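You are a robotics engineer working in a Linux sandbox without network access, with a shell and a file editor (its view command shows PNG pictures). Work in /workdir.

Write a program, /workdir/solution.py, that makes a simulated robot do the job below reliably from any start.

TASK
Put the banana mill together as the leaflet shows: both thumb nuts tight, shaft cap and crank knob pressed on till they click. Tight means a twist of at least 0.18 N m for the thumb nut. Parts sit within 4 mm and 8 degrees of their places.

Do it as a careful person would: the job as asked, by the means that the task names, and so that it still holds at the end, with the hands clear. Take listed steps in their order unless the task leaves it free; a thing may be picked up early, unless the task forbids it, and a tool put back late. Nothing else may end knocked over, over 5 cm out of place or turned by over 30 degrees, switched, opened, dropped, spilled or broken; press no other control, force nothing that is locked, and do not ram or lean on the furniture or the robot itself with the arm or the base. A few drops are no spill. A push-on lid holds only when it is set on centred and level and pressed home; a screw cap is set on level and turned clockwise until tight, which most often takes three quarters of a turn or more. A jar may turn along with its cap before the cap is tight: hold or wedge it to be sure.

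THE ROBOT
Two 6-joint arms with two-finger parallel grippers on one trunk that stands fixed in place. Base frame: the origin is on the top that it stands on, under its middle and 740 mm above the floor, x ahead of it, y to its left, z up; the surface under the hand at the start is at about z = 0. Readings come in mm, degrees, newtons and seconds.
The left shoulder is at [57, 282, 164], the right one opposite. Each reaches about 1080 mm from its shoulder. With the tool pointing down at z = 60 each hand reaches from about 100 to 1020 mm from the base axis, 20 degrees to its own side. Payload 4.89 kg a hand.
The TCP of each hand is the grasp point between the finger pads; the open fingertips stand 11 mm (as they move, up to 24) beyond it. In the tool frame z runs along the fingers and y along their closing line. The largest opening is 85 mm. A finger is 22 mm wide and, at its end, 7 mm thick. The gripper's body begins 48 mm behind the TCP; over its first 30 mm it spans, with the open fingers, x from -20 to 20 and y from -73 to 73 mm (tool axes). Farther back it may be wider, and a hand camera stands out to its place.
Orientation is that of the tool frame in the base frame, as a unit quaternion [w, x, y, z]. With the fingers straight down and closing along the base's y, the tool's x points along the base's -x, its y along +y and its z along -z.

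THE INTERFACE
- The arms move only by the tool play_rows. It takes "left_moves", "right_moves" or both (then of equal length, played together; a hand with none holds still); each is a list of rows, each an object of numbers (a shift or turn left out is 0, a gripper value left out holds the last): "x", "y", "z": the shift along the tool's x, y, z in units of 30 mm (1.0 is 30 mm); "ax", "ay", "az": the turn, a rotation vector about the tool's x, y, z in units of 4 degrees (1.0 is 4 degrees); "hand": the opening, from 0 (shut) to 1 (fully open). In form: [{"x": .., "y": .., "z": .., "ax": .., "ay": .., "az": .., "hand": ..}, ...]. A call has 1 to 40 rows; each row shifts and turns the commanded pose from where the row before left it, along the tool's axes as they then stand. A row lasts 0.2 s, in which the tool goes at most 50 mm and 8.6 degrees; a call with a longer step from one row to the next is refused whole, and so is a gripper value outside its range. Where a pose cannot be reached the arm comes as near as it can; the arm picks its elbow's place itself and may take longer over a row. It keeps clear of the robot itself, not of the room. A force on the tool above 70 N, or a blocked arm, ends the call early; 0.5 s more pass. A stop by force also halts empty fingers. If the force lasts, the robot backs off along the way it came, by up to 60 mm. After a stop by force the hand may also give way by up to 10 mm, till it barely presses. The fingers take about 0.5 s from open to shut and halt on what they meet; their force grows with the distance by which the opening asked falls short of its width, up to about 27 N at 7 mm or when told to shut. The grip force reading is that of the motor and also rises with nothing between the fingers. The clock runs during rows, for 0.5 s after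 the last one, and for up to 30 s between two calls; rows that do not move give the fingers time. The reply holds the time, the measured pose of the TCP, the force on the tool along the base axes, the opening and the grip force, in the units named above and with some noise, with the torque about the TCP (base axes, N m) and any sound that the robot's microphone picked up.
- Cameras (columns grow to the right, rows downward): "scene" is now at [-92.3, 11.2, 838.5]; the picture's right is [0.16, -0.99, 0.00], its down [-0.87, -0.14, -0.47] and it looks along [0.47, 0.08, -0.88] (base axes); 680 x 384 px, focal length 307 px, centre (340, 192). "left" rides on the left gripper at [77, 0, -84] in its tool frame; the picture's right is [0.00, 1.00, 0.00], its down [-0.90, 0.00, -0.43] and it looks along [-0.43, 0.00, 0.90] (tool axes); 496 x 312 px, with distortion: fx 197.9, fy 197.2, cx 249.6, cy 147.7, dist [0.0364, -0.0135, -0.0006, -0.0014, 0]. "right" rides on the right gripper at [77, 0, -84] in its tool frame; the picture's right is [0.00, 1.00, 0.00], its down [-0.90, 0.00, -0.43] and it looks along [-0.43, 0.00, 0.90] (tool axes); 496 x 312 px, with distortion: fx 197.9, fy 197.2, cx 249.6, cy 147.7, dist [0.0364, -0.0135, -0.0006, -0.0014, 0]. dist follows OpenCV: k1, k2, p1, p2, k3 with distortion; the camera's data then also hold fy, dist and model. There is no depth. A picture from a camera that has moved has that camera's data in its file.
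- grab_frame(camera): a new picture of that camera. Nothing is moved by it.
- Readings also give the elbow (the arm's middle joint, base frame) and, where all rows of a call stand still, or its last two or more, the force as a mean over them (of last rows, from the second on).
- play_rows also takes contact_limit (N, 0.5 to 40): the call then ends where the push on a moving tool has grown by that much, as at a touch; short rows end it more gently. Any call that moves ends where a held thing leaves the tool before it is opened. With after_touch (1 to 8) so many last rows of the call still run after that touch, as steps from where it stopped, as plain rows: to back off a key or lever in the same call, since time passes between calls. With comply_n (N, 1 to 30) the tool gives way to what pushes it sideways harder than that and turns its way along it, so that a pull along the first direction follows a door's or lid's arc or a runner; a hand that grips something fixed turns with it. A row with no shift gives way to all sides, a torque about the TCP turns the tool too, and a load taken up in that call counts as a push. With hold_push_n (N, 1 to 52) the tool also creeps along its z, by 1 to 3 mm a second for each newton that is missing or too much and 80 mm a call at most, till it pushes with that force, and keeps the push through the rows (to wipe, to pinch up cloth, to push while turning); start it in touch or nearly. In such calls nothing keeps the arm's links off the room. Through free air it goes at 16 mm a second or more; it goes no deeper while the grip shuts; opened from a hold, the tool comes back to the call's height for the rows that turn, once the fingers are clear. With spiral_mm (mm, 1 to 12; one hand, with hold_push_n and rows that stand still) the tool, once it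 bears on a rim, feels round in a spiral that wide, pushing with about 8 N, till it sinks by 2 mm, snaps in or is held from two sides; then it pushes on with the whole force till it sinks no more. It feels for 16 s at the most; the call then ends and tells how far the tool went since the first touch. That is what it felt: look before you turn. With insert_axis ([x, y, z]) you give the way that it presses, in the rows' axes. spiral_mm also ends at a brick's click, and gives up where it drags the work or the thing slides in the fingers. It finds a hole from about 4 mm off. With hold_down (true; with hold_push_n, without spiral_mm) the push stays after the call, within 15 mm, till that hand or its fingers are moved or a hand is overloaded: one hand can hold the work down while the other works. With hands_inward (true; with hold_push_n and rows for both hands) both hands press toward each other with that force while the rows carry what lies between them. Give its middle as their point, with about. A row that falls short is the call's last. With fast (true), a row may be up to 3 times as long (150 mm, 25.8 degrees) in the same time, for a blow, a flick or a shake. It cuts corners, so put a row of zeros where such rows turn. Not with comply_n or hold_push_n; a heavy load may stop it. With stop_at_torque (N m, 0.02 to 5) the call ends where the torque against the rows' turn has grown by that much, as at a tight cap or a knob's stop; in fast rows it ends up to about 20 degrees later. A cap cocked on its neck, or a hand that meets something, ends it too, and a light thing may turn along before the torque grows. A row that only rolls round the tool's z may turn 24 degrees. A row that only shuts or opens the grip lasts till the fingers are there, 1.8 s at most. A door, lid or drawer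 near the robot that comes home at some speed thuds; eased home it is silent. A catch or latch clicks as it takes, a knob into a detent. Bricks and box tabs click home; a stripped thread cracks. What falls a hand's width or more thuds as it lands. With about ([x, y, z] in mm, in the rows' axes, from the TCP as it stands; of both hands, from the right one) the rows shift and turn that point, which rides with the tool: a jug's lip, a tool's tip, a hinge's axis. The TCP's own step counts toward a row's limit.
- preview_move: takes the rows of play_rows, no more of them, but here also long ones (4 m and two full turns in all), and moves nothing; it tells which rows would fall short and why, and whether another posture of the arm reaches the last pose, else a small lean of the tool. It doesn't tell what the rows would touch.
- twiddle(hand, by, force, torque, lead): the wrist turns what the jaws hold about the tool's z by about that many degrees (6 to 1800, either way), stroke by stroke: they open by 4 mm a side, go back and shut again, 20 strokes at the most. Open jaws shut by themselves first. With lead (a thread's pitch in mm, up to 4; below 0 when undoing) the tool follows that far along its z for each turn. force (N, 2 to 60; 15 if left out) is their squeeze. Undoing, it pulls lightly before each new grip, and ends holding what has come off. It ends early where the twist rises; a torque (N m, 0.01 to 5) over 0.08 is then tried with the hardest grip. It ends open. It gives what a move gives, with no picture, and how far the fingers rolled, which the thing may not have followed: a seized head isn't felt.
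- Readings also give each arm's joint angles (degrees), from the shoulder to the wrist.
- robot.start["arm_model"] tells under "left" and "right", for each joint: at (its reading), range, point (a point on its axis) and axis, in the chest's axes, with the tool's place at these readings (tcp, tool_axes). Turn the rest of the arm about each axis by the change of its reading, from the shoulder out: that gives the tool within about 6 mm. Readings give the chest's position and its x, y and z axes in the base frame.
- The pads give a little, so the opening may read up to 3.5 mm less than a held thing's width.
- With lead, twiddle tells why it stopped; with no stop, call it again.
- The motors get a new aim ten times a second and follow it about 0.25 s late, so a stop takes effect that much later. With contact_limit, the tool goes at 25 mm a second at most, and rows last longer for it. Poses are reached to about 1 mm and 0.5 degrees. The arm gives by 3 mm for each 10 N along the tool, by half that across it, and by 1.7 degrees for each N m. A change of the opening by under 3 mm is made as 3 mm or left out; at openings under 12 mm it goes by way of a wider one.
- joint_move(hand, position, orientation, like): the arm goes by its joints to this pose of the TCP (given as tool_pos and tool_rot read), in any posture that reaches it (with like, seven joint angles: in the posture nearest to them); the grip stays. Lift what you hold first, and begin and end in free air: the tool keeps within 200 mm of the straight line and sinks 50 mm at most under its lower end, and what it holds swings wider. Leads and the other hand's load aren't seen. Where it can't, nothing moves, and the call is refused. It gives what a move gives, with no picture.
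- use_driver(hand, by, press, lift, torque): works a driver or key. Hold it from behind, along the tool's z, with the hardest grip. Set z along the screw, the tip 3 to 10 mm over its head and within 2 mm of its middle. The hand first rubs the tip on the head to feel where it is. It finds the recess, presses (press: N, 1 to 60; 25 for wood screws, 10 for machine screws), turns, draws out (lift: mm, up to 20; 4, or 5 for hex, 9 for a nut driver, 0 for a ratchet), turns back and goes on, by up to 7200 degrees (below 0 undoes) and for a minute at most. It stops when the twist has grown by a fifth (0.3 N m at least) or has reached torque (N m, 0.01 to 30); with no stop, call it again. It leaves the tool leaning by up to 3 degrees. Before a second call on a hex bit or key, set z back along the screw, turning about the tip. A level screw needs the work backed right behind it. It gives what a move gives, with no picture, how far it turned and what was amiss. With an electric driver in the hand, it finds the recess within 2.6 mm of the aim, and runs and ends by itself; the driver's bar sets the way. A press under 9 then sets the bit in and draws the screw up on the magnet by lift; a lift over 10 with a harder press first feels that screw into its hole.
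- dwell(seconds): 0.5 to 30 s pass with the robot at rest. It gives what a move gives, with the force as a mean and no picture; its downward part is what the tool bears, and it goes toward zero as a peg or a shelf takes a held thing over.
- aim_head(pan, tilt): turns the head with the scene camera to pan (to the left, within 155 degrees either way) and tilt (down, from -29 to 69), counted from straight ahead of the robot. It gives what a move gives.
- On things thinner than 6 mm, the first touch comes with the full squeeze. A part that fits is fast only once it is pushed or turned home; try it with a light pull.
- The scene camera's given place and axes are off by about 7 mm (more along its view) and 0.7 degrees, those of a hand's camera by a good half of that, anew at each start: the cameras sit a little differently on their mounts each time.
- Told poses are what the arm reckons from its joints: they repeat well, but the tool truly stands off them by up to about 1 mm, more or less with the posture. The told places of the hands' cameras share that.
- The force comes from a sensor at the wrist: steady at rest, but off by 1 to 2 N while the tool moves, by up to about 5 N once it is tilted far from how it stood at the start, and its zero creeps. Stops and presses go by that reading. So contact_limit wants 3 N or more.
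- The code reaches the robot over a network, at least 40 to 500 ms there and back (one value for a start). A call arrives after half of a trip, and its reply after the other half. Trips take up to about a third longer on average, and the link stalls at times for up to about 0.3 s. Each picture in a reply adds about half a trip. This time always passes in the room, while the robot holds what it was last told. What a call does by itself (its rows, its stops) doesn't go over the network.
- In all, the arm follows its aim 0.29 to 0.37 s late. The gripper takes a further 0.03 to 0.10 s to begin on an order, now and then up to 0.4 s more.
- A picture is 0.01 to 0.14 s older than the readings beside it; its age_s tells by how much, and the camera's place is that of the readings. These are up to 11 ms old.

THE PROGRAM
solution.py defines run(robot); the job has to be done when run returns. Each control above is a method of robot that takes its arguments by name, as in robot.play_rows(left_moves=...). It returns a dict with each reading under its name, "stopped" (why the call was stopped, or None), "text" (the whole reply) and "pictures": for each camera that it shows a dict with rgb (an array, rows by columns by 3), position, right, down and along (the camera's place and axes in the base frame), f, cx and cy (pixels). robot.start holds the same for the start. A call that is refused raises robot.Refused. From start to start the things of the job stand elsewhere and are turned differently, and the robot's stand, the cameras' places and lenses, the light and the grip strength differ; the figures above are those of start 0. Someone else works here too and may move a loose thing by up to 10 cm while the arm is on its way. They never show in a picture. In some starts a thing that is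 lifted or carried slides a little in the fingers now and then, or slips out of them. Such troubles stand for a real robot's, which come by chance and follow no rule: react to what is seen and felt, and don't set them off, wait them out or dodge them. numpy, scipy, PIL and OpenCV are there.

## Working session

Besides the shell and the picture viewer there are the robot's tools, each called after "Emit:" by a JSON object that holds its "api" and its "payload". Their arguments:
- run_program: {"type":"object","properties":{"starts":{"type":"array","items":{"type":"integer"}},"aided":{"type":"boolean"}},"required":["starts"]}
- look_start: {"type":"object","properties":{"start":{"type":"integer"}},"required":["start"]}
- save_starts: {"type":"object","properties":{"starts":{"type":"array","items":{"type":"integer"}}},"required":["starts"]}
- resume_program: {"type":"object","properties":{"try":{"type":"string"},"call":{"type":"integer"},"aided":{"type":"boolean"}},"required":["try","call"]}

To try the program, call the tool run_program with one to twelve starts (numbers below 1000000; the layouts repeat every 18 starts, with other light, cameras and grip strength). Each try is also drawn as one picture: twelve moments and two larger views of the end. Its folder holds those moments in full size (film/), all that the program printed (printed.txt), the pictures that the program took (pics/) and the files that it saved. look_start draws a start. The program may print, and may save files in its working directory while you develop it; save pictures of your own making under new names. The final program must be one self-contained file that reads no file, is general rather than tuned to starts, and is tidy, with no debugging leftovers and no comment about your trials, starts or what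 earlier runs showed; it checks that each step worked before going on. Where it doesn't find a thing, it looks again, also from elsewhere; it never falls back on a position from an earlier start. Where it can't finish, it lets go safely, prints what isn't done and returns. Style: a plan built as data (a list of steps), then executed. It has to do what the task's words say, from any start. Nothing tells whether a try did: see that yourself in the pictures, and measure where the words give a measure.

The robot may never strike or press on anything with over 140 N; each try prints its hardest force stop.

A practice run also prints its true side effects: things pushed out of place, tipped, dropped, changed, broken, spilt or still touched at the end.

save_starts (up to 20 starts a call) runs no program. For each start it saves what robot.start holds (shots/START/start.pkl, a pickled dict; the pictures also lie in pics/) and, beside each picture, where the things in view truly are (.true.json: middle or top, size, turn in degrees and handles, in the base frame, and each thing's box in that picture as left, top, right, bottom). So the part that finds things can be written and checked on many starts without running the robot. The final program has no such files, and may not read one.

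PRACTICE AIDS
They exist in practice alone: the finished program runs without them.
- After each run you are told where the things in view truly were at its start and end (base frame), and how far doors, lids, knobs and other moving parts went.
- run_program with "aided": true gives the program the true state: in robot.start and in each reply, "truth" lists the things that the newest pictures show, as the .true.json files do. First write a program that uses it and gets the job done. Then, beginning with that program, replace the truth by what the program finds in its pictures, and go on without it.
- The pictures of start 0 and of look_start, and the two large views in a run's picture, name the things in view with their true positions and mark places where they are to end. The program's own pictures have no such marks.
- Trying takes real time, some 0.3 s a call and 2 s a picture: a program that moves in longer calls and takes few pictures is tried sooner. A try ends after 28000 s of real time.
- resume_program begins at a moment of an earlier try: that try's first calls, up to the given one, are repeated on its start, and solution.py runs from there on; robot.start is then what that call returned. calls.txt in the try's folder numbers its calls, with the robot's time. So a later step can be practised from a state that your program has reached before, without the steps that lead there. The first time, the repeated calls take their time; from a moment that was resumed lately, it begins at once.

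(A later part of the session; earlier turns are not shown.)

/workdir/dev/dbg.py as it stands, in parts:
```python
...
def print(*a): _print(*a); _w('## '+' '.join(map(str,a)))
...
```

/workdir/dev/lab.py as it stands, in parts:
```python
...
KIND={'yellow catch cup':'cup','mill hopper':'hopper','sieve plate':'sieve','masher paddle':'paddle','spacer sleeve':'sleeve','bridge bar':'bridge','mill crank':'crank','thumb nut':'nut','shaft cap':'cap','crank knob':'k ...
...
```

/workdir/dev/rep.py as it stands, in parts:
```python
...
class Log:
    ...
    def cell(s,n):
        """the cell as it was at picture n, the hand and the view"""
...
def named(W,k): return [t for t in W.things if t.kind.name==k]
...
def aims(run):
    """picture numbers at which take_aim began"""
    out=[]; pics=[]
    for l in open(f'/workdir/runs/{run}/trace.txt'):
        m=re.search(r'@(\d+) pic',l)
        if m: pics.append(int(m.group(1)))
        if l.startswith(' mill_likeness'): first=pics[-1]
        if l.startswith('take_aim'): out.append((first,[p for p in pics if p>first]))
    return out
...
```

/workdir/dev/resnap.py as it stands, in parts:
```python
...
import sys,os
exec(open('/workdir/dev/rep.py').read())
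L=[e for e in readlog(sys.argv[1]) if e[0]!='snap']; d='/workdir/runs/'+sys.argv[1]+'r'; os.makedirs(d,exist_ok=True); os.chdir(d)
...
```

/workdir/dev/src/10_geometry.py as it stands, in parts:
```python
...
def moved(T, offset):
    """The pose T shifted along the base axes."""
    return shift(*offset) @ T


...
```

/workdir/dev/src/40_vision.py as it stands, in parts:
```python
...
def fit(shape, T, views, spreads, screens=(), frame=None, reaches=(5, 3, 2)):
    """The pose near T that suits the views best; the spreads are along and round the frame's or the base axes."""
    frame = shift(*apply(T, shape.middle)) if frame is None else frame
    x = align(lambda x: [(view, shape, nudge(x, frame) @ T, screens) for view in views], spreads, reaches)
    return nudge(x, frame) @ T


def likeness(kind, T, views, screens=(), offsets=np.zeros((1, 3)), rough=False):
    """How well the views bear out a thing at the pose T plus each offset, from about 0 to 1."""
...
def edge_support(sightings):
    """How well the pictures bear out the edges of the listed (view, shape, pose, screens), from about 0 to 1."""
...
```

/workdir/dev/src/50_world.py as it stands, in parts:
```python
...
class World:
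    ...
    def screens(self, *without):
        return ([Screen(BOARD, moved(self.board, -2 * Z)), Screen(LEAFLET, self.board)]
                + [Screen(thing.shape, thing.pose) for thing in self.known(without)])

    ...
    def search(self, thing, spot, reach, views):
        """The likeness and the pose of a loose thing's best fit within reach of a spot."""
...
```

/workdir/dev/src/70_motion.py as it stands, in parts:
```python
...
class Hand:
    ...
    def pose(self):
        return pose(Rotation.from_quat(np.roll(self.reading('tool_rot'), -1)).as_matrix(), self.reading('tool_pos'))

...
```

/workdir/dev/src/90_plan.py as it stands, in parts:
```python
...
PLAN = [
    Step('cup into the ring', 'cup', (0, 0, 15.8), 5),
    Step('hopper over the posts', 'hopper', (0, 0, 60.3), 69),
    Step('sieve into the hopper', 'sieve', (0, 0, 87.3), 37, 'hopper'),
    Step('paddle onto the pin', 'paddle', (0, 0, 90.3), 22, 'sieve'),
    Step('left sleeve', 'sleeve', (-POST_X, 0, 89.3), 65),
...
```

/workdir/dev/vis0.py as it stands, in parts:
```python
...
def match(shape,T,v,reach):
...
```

View /workdir/pics/m.png

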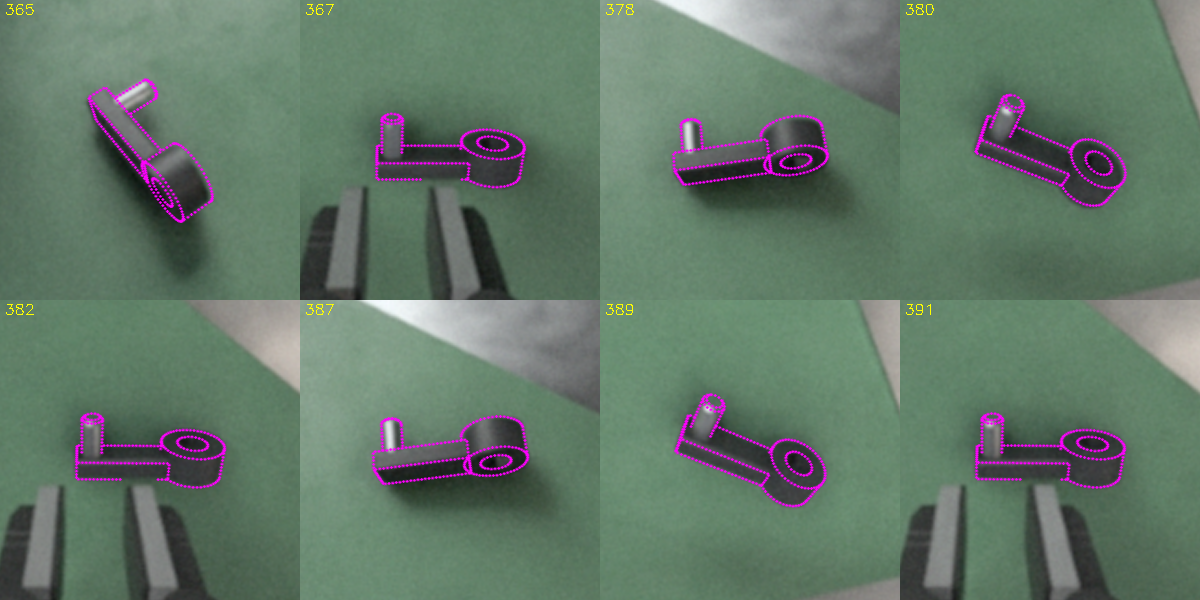

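```bash
cd /workdir/dev; export OMP_NUM_THREADS=1 OPENBLAS_NUM_THREADS=1; cat > why.py <<'E'
exec(open('/workdir/dev/rep.py').read())
NAME={v:k for k,v in KIND.items()}
for run in sys.argv[1:]:
    run=os.path.basename(run); L=Log(run); last=0; seen=set()
    for l in open(f'/workdir/runs/{run}/trace.txt'):
        m=re.search(r'@(\d+) ',l)
        if m: last=int(m.group(1))
        if l.startswith('## ') and ': done' not in l and 'Giving' not in l and 'parked' not in l:
            if l in seen: continue
            seen.add(l); k=next((s.kind for s in PLAN if l.startswith('## '+s.name)),None); hist=[]
            for n in range(0,min(last+12,len(L.calls))):
                if isinstance(L.calls[n][2],dict):
                    for t in L.calls[n][2].get('truth') or []:
                        if KIND.get(t['name'])==k:
                            e=(*map(int,t['centre']),int(t['tilt']))
                            if all(np.abs(np.subtract(e,h[1])).max()>2 for h in hist[-3:]): hist.append((n,e))
            print(run[4:],last,l[3:70].strip(),'|',' '.join(f'@{n}{e}'.replace(' ','') for n,e in hist[-4:]))
E
python why.py /workdir/runs/018_start{20,24,25,27,29,33}
cat > st.py <<'E'
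exec(open('/workdir/dev/rep.py').read())
import collections
R=collections.defaultdict(list)
for run in sys.argv[1:]:
    run=os.path.basename(run); L=Log(run); pics=[]
    for l in open(f'/workdir/runs/{run}/trace.txt'):
        m=re.search(r'@(\d+) pic',l)
        if m: pics.append(int(m.group(1)))
        m=re.match(r'pick\((\w+) .*-> None',l)
        if m:
            c,H,v=L.cell(pics[-1]); W=c.world; t=min([t for t in named(W,m.group(1)) if t.pose is not None],key=lambda t:np.linalg.norm(t.middle-H.pose[:3,3])); sc=W.screens(t)
            vs=[L.cell(p)[2] for p in pics[-3:-1]]; T=fit(t.shape,t.pose,[v]+vs,(3,3,.2,.2,.2,3),sc)
            es=lambda T,V: edge_support((x,t.shape,T,sc) for x in V)
            off=fit(t.shape,moved(T,(35,25,0)),[v],(3,3,.2,.2,.2,3),sc); near=fit(t.shape,moved(T,(8,-7,0)),[v]+vs,(3,3,.2,.2,.2,3),sc)
            R[t.kind.name].append((likeness(t.kind,T,vs,sc)[0],es(T,vs),likeness(t.kind,T,[v],sc)[0],es(T,[v]),likeness(t.kind,off,[v],sc)[0],es(off,[v]),np.nan,np.nan))
        m=re.match(r'take_aim\(\w+ (\w+) ',l)
        if m:
            c,H,v=L.cell(pics[-1]); t=H.load; t.pose=H.pose@H.grip; sc=c.world.screens(t)
            R[t.kind.name].append((*[np.nan]*6,likeness(t.kind,t.pose,[v],sc)[0],edge_support([(v,t.shape,t.pose,sc)])))
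print('       examine like, edge | pick like, edge | off like, edge (max) | held like, edge')
for k,r in R.items():
    r=np.array(r); print(k.ljust(7),' | '.join(' '.join('%.2f'%x for x in (np.sort(c[~np.isnan(c)])[::-1 if i in(4,5) else 1][:2]))+' (%.2f)'%np.nanmedian(c) for i,c in enumerate(r.T)))
E
python st.py /workdir/runs/018_start*
```

```text
start20 97 sieve into the hopper: the sieve is not where it was | @0(311,300,28,0) @39(360,336,28,0)
start20 156 left sleeve: the right hand has no free way | @0(526,-259,38,0) @0(417,-242,38,0) @167(526,-259,67,0)
start20 207 right sleeve: the right hand did not arrive (stopped in row 5 (righ | @197(374,52,208,1) @199(373,52,196,1) @200(374,188,127,0) @201(375,52,127,0)
start20 384 crank onto the shaft: the fingers met something on their way to the | @371(362,360,56,90) @372(261,360,51,90) @373(262,360,41,90) @374(262,360,26,90)
start24 117 sieve into the hopper: the left hand did not arrive (stopped in row | @107(376,120,198,0) @108(375,120,168,0) @110(374,121,156,0) @111(375,121,115,0)
start24 212 bridge over the posts: the bridge slipped out of the fingers | @0(260,120,30,0)
start24 253 left thumb nut: the nut slipped out of the fingers | @0(337,-133,24,0) @0(462,-266,24,0)
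start24 349 crank onto the shaft: the crank has moved | @0(187,160,12,0) @348(152,207,12,0)
start24 353 crank onto the shaft: the crank is not where it was | @0(187,160,12,0) @348(152,207,12,0)
start25 69 hopper over the posts: the hopper is not where it was | @0(388,331,48,0) @68(367,403,48,0)
start27 397 crank knob: the knob does not sit on its seat | @385(380,130,196,0) @387(376,129,195,12) @390(374,135,180,23) @391(543,47,26,61)
start27 406 crank knob: the knob is not where it was | @385(380,130,196,0) @387(376,129,195,12) @390(374,135,180,23) @391(543,47,26,61)
start27 426 crank knob: the right hand did not arrive (stopped in row 30 (right | @427(358,-59,67,26) @428(358,-59,47,26) @429(358,-59,35,26) @430(348,-55,32,0)
start27 474 crank knob: the fingers did not close on the knob as they should | @474(388,139,174,38) @475(509,165,27,87) @476(517,185,27,86) @477(522,193,27,85)
start29 62 cup into the ring: the left hand did not arrive (stopped in row 5 ( | @51(376,118,132,0) @52(376,118,72,0) @54(376,120,58,0) @56(376,119,52,0)
start29 64 cup into the ring: the left hand did not arrive (stopped in row 2 ( | @51(376,118,132,0) @52(376,118,72,0) @54(376,120,58,0) @56(376,119,52,0)
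start29 72 hopper over the posts: the left hand did not arrive (stopped in row | @0(424,381,48,0)
start29 73 hopper over the posts: the left hand did not arrive (stopped in row | @0(424,381,48,0)
start29 200 right sleeve: the right hand did not arrive (stopped in row 5 (righ | @192(375,51,196,1) @193(375,52,164,1) @194(375,189,127,0) @194(375,52,127,1)
start29 415 crank knob: the knob slipped out of the fingers | @401(259,-178,41,85) @402(260,-178,27,85) @414(259,-179,66,85) @415(324,-59,27,85)
start33 51 cup into the ring: the fingers did not close on the cup as they sho | @0(251,358,36,0) @47(270,296,36,0)
start33 56 cup into the ring: the cup is not where it was | @0(251,358,36,0) @47(270,296,36,0)
       examine like, edge | pick like, edge | off like, edge (max) | held like, edge
cup     0.78 0.82 (0.86) | 0.56 0.58 (0.64) | 0.71 0.71 (0.96) | 0.45 0.56 (0.65) | 0.03 0.02 (-0.13) | 0.12 0.02 (-0.06) | 0.57 0.61 (0.82) | 0.28 0.36 (0.53)
hopper  0.71 0.75 (0.96) | 0.50 0.50 (0.61) | 0.63 0.87 (0.96) | 0.45 0.57 (0.61) | 0.02 -0.04 (-0.10) | 0.09 0.07 (0.02) | 0.32 0.40 (0.66) | 0.27 0.32 (0.48)
sieve   0.72 0.77 (0.81) | 0.48 0.50 (0.58) | 0.66 0.67 (0.72) | 0.39 0.41 (0.48) | 0.06 0.06 (0.02) | 0.04 0.03 (-0.00) | 0.54 0.62 (0.69) | 0.29 0.40 (0.47)
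paddle  0.64 0.66 (0.74) | 0.36 0.38 (0.45) | 0.62 0.66 (0.74) | 0.31 0.34 (0.45) | -0.02 -0.02 (-0.05) | 0.01 0.01 (-0.01) | 0.69 0.70 (0.76) | 0.37 0.40 (0.49)
sleeve  0.54 0.57 (0.75) | 0.37 0.41 (0.58) | 0.47 0.55 (0.69) | 0.28 0.29 (0.41) | 0.02 0.02 (-0.02) | 0.07 0.06 (0.01) | 0.55 0.56 (0.64) | 0.19 0.20 (0.30)
bridge  0.72 0.76 (0.84) | 0.57 0.64 (0.72) | 0.72 0.75 (0.79) | 0.64 0.67 (0.70) | 0.14 0.11 (0.09) | 0.15 0.13 (0.11) | 0.52 0.62 (0.68) | 0.45 0.54 (0.58)
nut     0.68 0.69 (0.79) | 0.38 0.43 (0.54) | 0.67 0.67 (0.80) | 0.33 0.35 (0.47) | 0.05 0.01 (-0.03) | 0.09 0.05 (0.00) | 0.65 0.71 (0.81) | 0.29 0.33 (0.46)
crank   0.47 0.48 (0.60) | 0.37 0.37 (0.46) | 0.47 0.51 (0.62) | 0.31 0.34 (0.38) | 0.07 0.01 (-0.03) | 0.12 0.08 (0.01) | 0.33 0.35 (0.63) | 0.17 0.25 (0.38)
cap     0.82 0.82 (0.88) | 0.49 0.51 (0.57) | 0.80 0.85 (0.88) | 0.41 0.45 (0.49) | 0.05 0.01 (-0.01) | 0.08 0.02 (-0.00) | 0.61 0.65 (0.71) | 0.24 0.28 (0.31)
knob    0.53 0.54 (0.77) | 0.25 0.25 (0.52) | 0.42 0.48 (0.72) | 0.15 0.18 (0.42) | 0.03 0.01 (-0.02) | 0.08 0.05 (0.00) | 0.23 0.49 (0.64) | 0.02 0.16 (0.34)
```

```bash
cd /workdir/runs; cat 018_*/trace.txt | grep "^lower" | awk '{k=$2; a[k]=a[k]" "$(NF-1)} END{for(k in a) print k":"a[k]}'; echo; grep -c spiral 018_*/trace.txt | tr '\n' ' '; echo; for s in 19 20 24 25 29 33 34; do grep -h "spiral\|^lower" 018_start$s/trace.txt | grep -A1 spiral | grep lower | cut -c1-20; done | sort | uniq -c; grep -h "twid" 018_start19/trace.txt | cut -c1-220; grep -h "search_over_seat" 018_*/trace.txt | awk '{split($1,a,"("); k=a[2]; s=$5; gsub(/\[/,"",s); b[k]=b[k]" "s} END{for(k in b) print k":"b[k]}'; grep -h sight_mill 018_*/trace.txt | awk '{print $3}' | sort | uniq -c | head -5
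```

```text
sieve: -0.38 -0.07 -0.18 -0.07 0.34 -1.62 0.69 0.42 -0.62 0.60 0.05
cap: -1.70 -0.16 -0.66 0.86 -0.06 0.11 0.17 -0.80
nut: -0.12 -0.46 -1.07 -0.85 -0.08 -0.05 -0.80 -0.70 -0.07 -0.38 -0.58 -2.70 -0.16 -1.75 -0.10 -0.27 -1.79 -0.15 -0.50
hopper: -0.18 -0.15 -0.26 -5.66 -0.17 -0.72 -0.02 0.79 -1.65 0.32 0.07
knob: -0.36 -7.38 -2.80 -0.39 -0.76 -5.66 -4.11 -2.39 2.08 -0.64 0.18 -0.10
crank: -0.61 -0.73 0.25 -0.55 0.71 0.03 0.53 0.43
bridge: -0.70 0.51 -0.26 -0.45 0.32 0.54 -0.08 -0.22 1.09 0.67
cup: 0.76 1.68 1.51 1.40 1.62 -0.18 1.08 2.60 1.36 1.34 0.70 0.79
paddle: -1.63 -0.67 0.86 -0.52 -0.74 -0.19 -0.04 -0.28 -0.34 -1.00 -0.46
sleeve: -0.23 -0.34 -0.16 -0.19 -1.71 1.30 -0.14 -0.06 -0.10 -1.99 0.22 -0.42 -1.56 -0.87 -0.83 -0.32 -0.79 0.03 -0.80 -0.50

018_start19/trace.txt:1 018_start20/trace.txt:0 018_start21/trace.txt:1 018_start24/trace.txt:1 018_start25/trace.txt:0 018_start26/trace.txt:0 018_start27/trace.txt:4 018_start29/trace.txt:2 018_start31/trace.txt:0 018_start32/trace.txt:0 018_start33/trace.txt:1 018_start34/trace.txt:0 
      2 lower(left bridge (3
      1 lower(left hopper (4
      2 lower(left sleeve (3
      @250 t672 twid by=1800 force=20 torque=0.28 lead=1.25 p[374.6 88.2 182.2] F[-0.6 0.8 0.3] w39.1 s:7
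      @252 t737 twid by=1800 force=20 torque=0.28 lead=1.25 p[374.3 88.9 182.7] F[-0.3 -0.1 0.5] w40.0 s:6
      @254 t773 twid by=1800 force=20 torque=0.28 lead=1.25 p[374.1 88.7 184.2] F[0.4 0.1 0.1] w39.7 s:the twist at the wrist rose to the torque asked for s:4
      @295 t932 twid by=1800 force=20 torque=0.28 lead=1.25 p[374.1 -48.4 182.6] F[0.5 0.3 0.2] w40.9 s:7
      @297 t997 twid by=1800 force=20 torque=0.28 lead=1.25 p[374.0 -48.5 182.1] F[-0.2 0.0 0.9] w40.3 s:6
      @299 t1060 twid by=1800 force=20 torque=0.28 lead=1.25 p[373.7 -48.8 183.8] F[-0.3 0.2 0.9] w40.3 s:the twist at the wrist rose to the torque asked for s:7
sieve: 0.32 0.23 0.20 0.29 0.34 0.25 0.32 0.28 0.36 0.34 0.35
cap: 0.57 0.58 0.56 0.57 0.59 0.55 0.61 0.61 0.56 0.54 0.61 0.59 0.62 0.60 0.60 0.60
nut: 0.47 0.51 0.46 0.50 0.46 0.45 0.35 0.40 0.54 0.56 0.53 0.45 0.57 0.60 0.52 0.49 0.54 0.57 0.61 0.61 0.53 0.52 0.55 0.51 0.56 0.57 0.49 0.40 0.59 0.59 0.57 0.62 0.60 0.63 0.57 0.54 0.60 0.56
hopper: 0.60 0.44 0.54 0.62 0.54 0.54 0.60 0.60 0.63 0.60 0.52
knob: 0.56 0.66 0.06 0.05 0.08 0.07 0.02 0.08 0.50 0.55 0.62 0.63 0.07 0.06 0.17 0.14 0.11 0.21 0.07 0.05 -0.01 0.02 0.04 0.02 0.05 0.06 0.47 0.53 0.65 0.61 0.62 0.68 0.65
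crank: 0.37 0.29 0.33 0.37 0.37 0.41 0.40 0.45
bridge: 0.64 0.58 0.64 0.64 0.65 0.62 0.65 0.71 0.67 0.70
cup: 0.68 0.57 0.62 0.62 0.57 0.61 0.57 0.59 0.68 0.64 0.65
paddle: 0.30 0.31 0.28 0.28 0.34 0.30 0.26 0.31 0.34 0.32 0.36
sleeve: 0.45 0.52 0.38 0.33 0.40 0.51 0.53 0.54 0.42 0.54 0.50 0.53 0.51 0.31 0.43 0.53 0.52 0.53 0.49 0.54
      1 [0.38
      2 [0.41
      2 [0.42
      6 [0.43
      7 [0.44
```

```bash
cd /workdir/runs; grep -B9 -A8 "^lower.*hopper.*-5.66" 018_*/trace.txt | cut -d/ -f2- | cut -c10-200;  grep -l "^lower.*hopper.*-5.66" 018_*/trace.txt; grep -h -B6 "^lower.*\(bridge\|sleeve\)" 018_*/trace.txt | grep -B3 -A2 spiral | cut -c1-170
```

```text
-      @82 pic left
- sight_mill(#1) -> [0.62 (0.4 -0.9 -1.0|t0 h0)] 0.0s
- sight_play(hopper .) -> (0.0 0.0 0.0|t0 h0) 0.0s
-take_aim(left hopper (0.0 0.0 60.3|t0 h0) False) -> (418.6 118.7 149.3|t179 h88) 0.1s
-      @83 t213 play left_mo=2 p[418.6 119.3 220.5] F[0.9 0.7 -0.5] w3.8
-      @84 t215 play left_mo=2 p[418.5 118.2 222.3] F[0.7 -0.2 -1.5] w3.8
-      @85 t216 play left_mo=26 contact=4 p[418.9 118.5 213.2] F[0.1 0.8 -1.3] w3.8 s:row 5 (left hand): dF by as much as was asked; the commanded pose now lies on the row's li
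-      @86 t218 play left_mo=23 contact=8 p[419.1 119.3 209.8] F[-0.7 2.2 -2.1] w3.8 s:row 4 (left hand): dF by as much as was asked; the commanded pose now lies on the row's li
-      @87 t238 play left_mo=5 hold_pu=8 spiral_=2.5 p[420.0 118.1 143.6] F[0.4 -1.1 2.1] w4.5 s:row 5 (left hand): it sank and bears again, or is held from two sides; the commanded pose 
:lower(left hopper (418.6 118.7 149.3|t179 h88)) -> -5.66 0.0s
-      @88 t239 play left_mo=3 p[420.0 118.1 143.6] F[0.4 -0.3 1.0] w22.7
-      @89 t241 play left_mo=5 p[422.8 120.1 203.7] F[0.0 0.3 -0.1] w22.7
-      @90 pic left
-      @91 t245 play left_mo=14 p[289.9 72.9 170.9] F[0.5 0.9 -1.1] w85.1
-      @92 pic left
-      @93 t250 play left_mo=20 p[412.7 120.6 216.0] F[1.3 -0.5 0.3] w85.1
-      @94 pic left
- sight_mill(#3) -> [0.53 (0.4 3.9 -5.3|t1 h-1)] 0.1s
018_start24/trace.txt
      @209 t511 play left_mo=2 p[375.0 20.1 209.1] F[0.0 0.5 -1.8] w26.0
      @210 t514 play left_mo=14 contact=4 p[375.1 20.0 177.6] F[-0.5 0.5 -0.1] w26.0 s:row 13 (left hand): dF by as much as was asked; the commanded pose now lies on the 
      @211 t516 play left_mo=4 contact=8 p[375.0 20.2 177.6] F[0.1 -0.1 0.2] w26.0 s:row 3 (left hand): dF by as much as was asked; the commanded pose now lies on the row
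      @212 t522 play left_mo=5 hold_pu=8 spiral_=2.5 p[375.3 19.4 171.0] F[-0.2 0.2 0.9] w26.0 s:row 5 (left hand): it sank and bears again, or is held from two sides; th
lower(left bridge (374.6 19.8 171.7|t177 h90)) -> -0.70 0.0s
--
--
      @165 t383 play left_mo=2 p[374.2 189.2 221.0] F[-0.2 -0.2 -0.2] w16.8
      @166 t384 play left_mo=25 contact=4 p[374.5 188.7 214.1] F[0.2 -0.8 -0.3] w16.8 s:row 4 (left hand): dF by as much as was asked; the commanded pose now lies on the 
      @167 t386 play left_mo=23 contact=8 p[374.9 188.9 213.4] F[0.1 -0.5 -0.6] w16.8 s:row 3 (left hand): dF by as much as was asked; the commanded pose now lies on the 
      @168 t394 play left_mo=5 hold_pu=8 spiral_=4 p[375.1 188.7 150.4] F[-0.1 0.3 0.3] w16.8 s:row 5 (left hand): it sank and bears again, or is held from two sides; the
lower(left sleeve (374.7 188.9 152.0|t179 h120)) -> -1.56 0.0s
--
--
      @222 t496 play left_mo=2 p[375.3 120.1 208.0] F[0.2 -0.1 -0.6] w25.9
      @223 t500 play left_mo=14 contact=4 p[375.2 119.9 177.2] F[0.1 0.1 1.1] w25.9 s:row 13 (left hand): dF by as much as was asked; the commanded pose now lies on the r
      @224 t501 play left_mo=4 contact=8 p[375.6 119.7 176.4] F[-0.3 0.0 -0.3] w25.9 s:row 3 (left hand): dF by as much as was asked; the commanded pose now lies on the r
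      @225 t507 play left_mo=5 hold_pu=8 spiral_=2.5 p[374.1 118.4 170.9] F[-0.1 0.0 0.6] w25.9 s:row 5 (left hand): it sank and bears again, or is held from two sides; t
lower(left bridge (375.2 119.6 171.0|t180 h90)) -> -0.08 0.0s
--
--
      @186 t383 play left_mo=2 p[375.0 189.2 220.4] F[-0.9 -0.2 0.5] w17.9
      @187 t385 play left_mo=25 contact=4 p[375.0 188.8 214.1] F[-0.4 0.0 0.1] w17.9 s:row 5 (left hand): dF by as much as was asked; the commanded pose now lies on the r
      @188 t387 play left_mo=23 contact=8 p[374.7 188.3 200.3] F[-0.4 -1.2 1.2] w17.9 s:row 7 (left hand): dF by as much as was asked; the commanded pose now lies on the 
      @189 t399 play left_mo=5 hold_pu=8 spiral_=2.5 p[375.6 187.8 150.4] F[-0.8 0.9 -0.3] w17.9 s:row 5 (left hand): it sank and bears again, or is held from two sides; 
lower(left sleeve (374.4 189.0 151.2|t180 h120)) -> -0.79 0.0s
--
```

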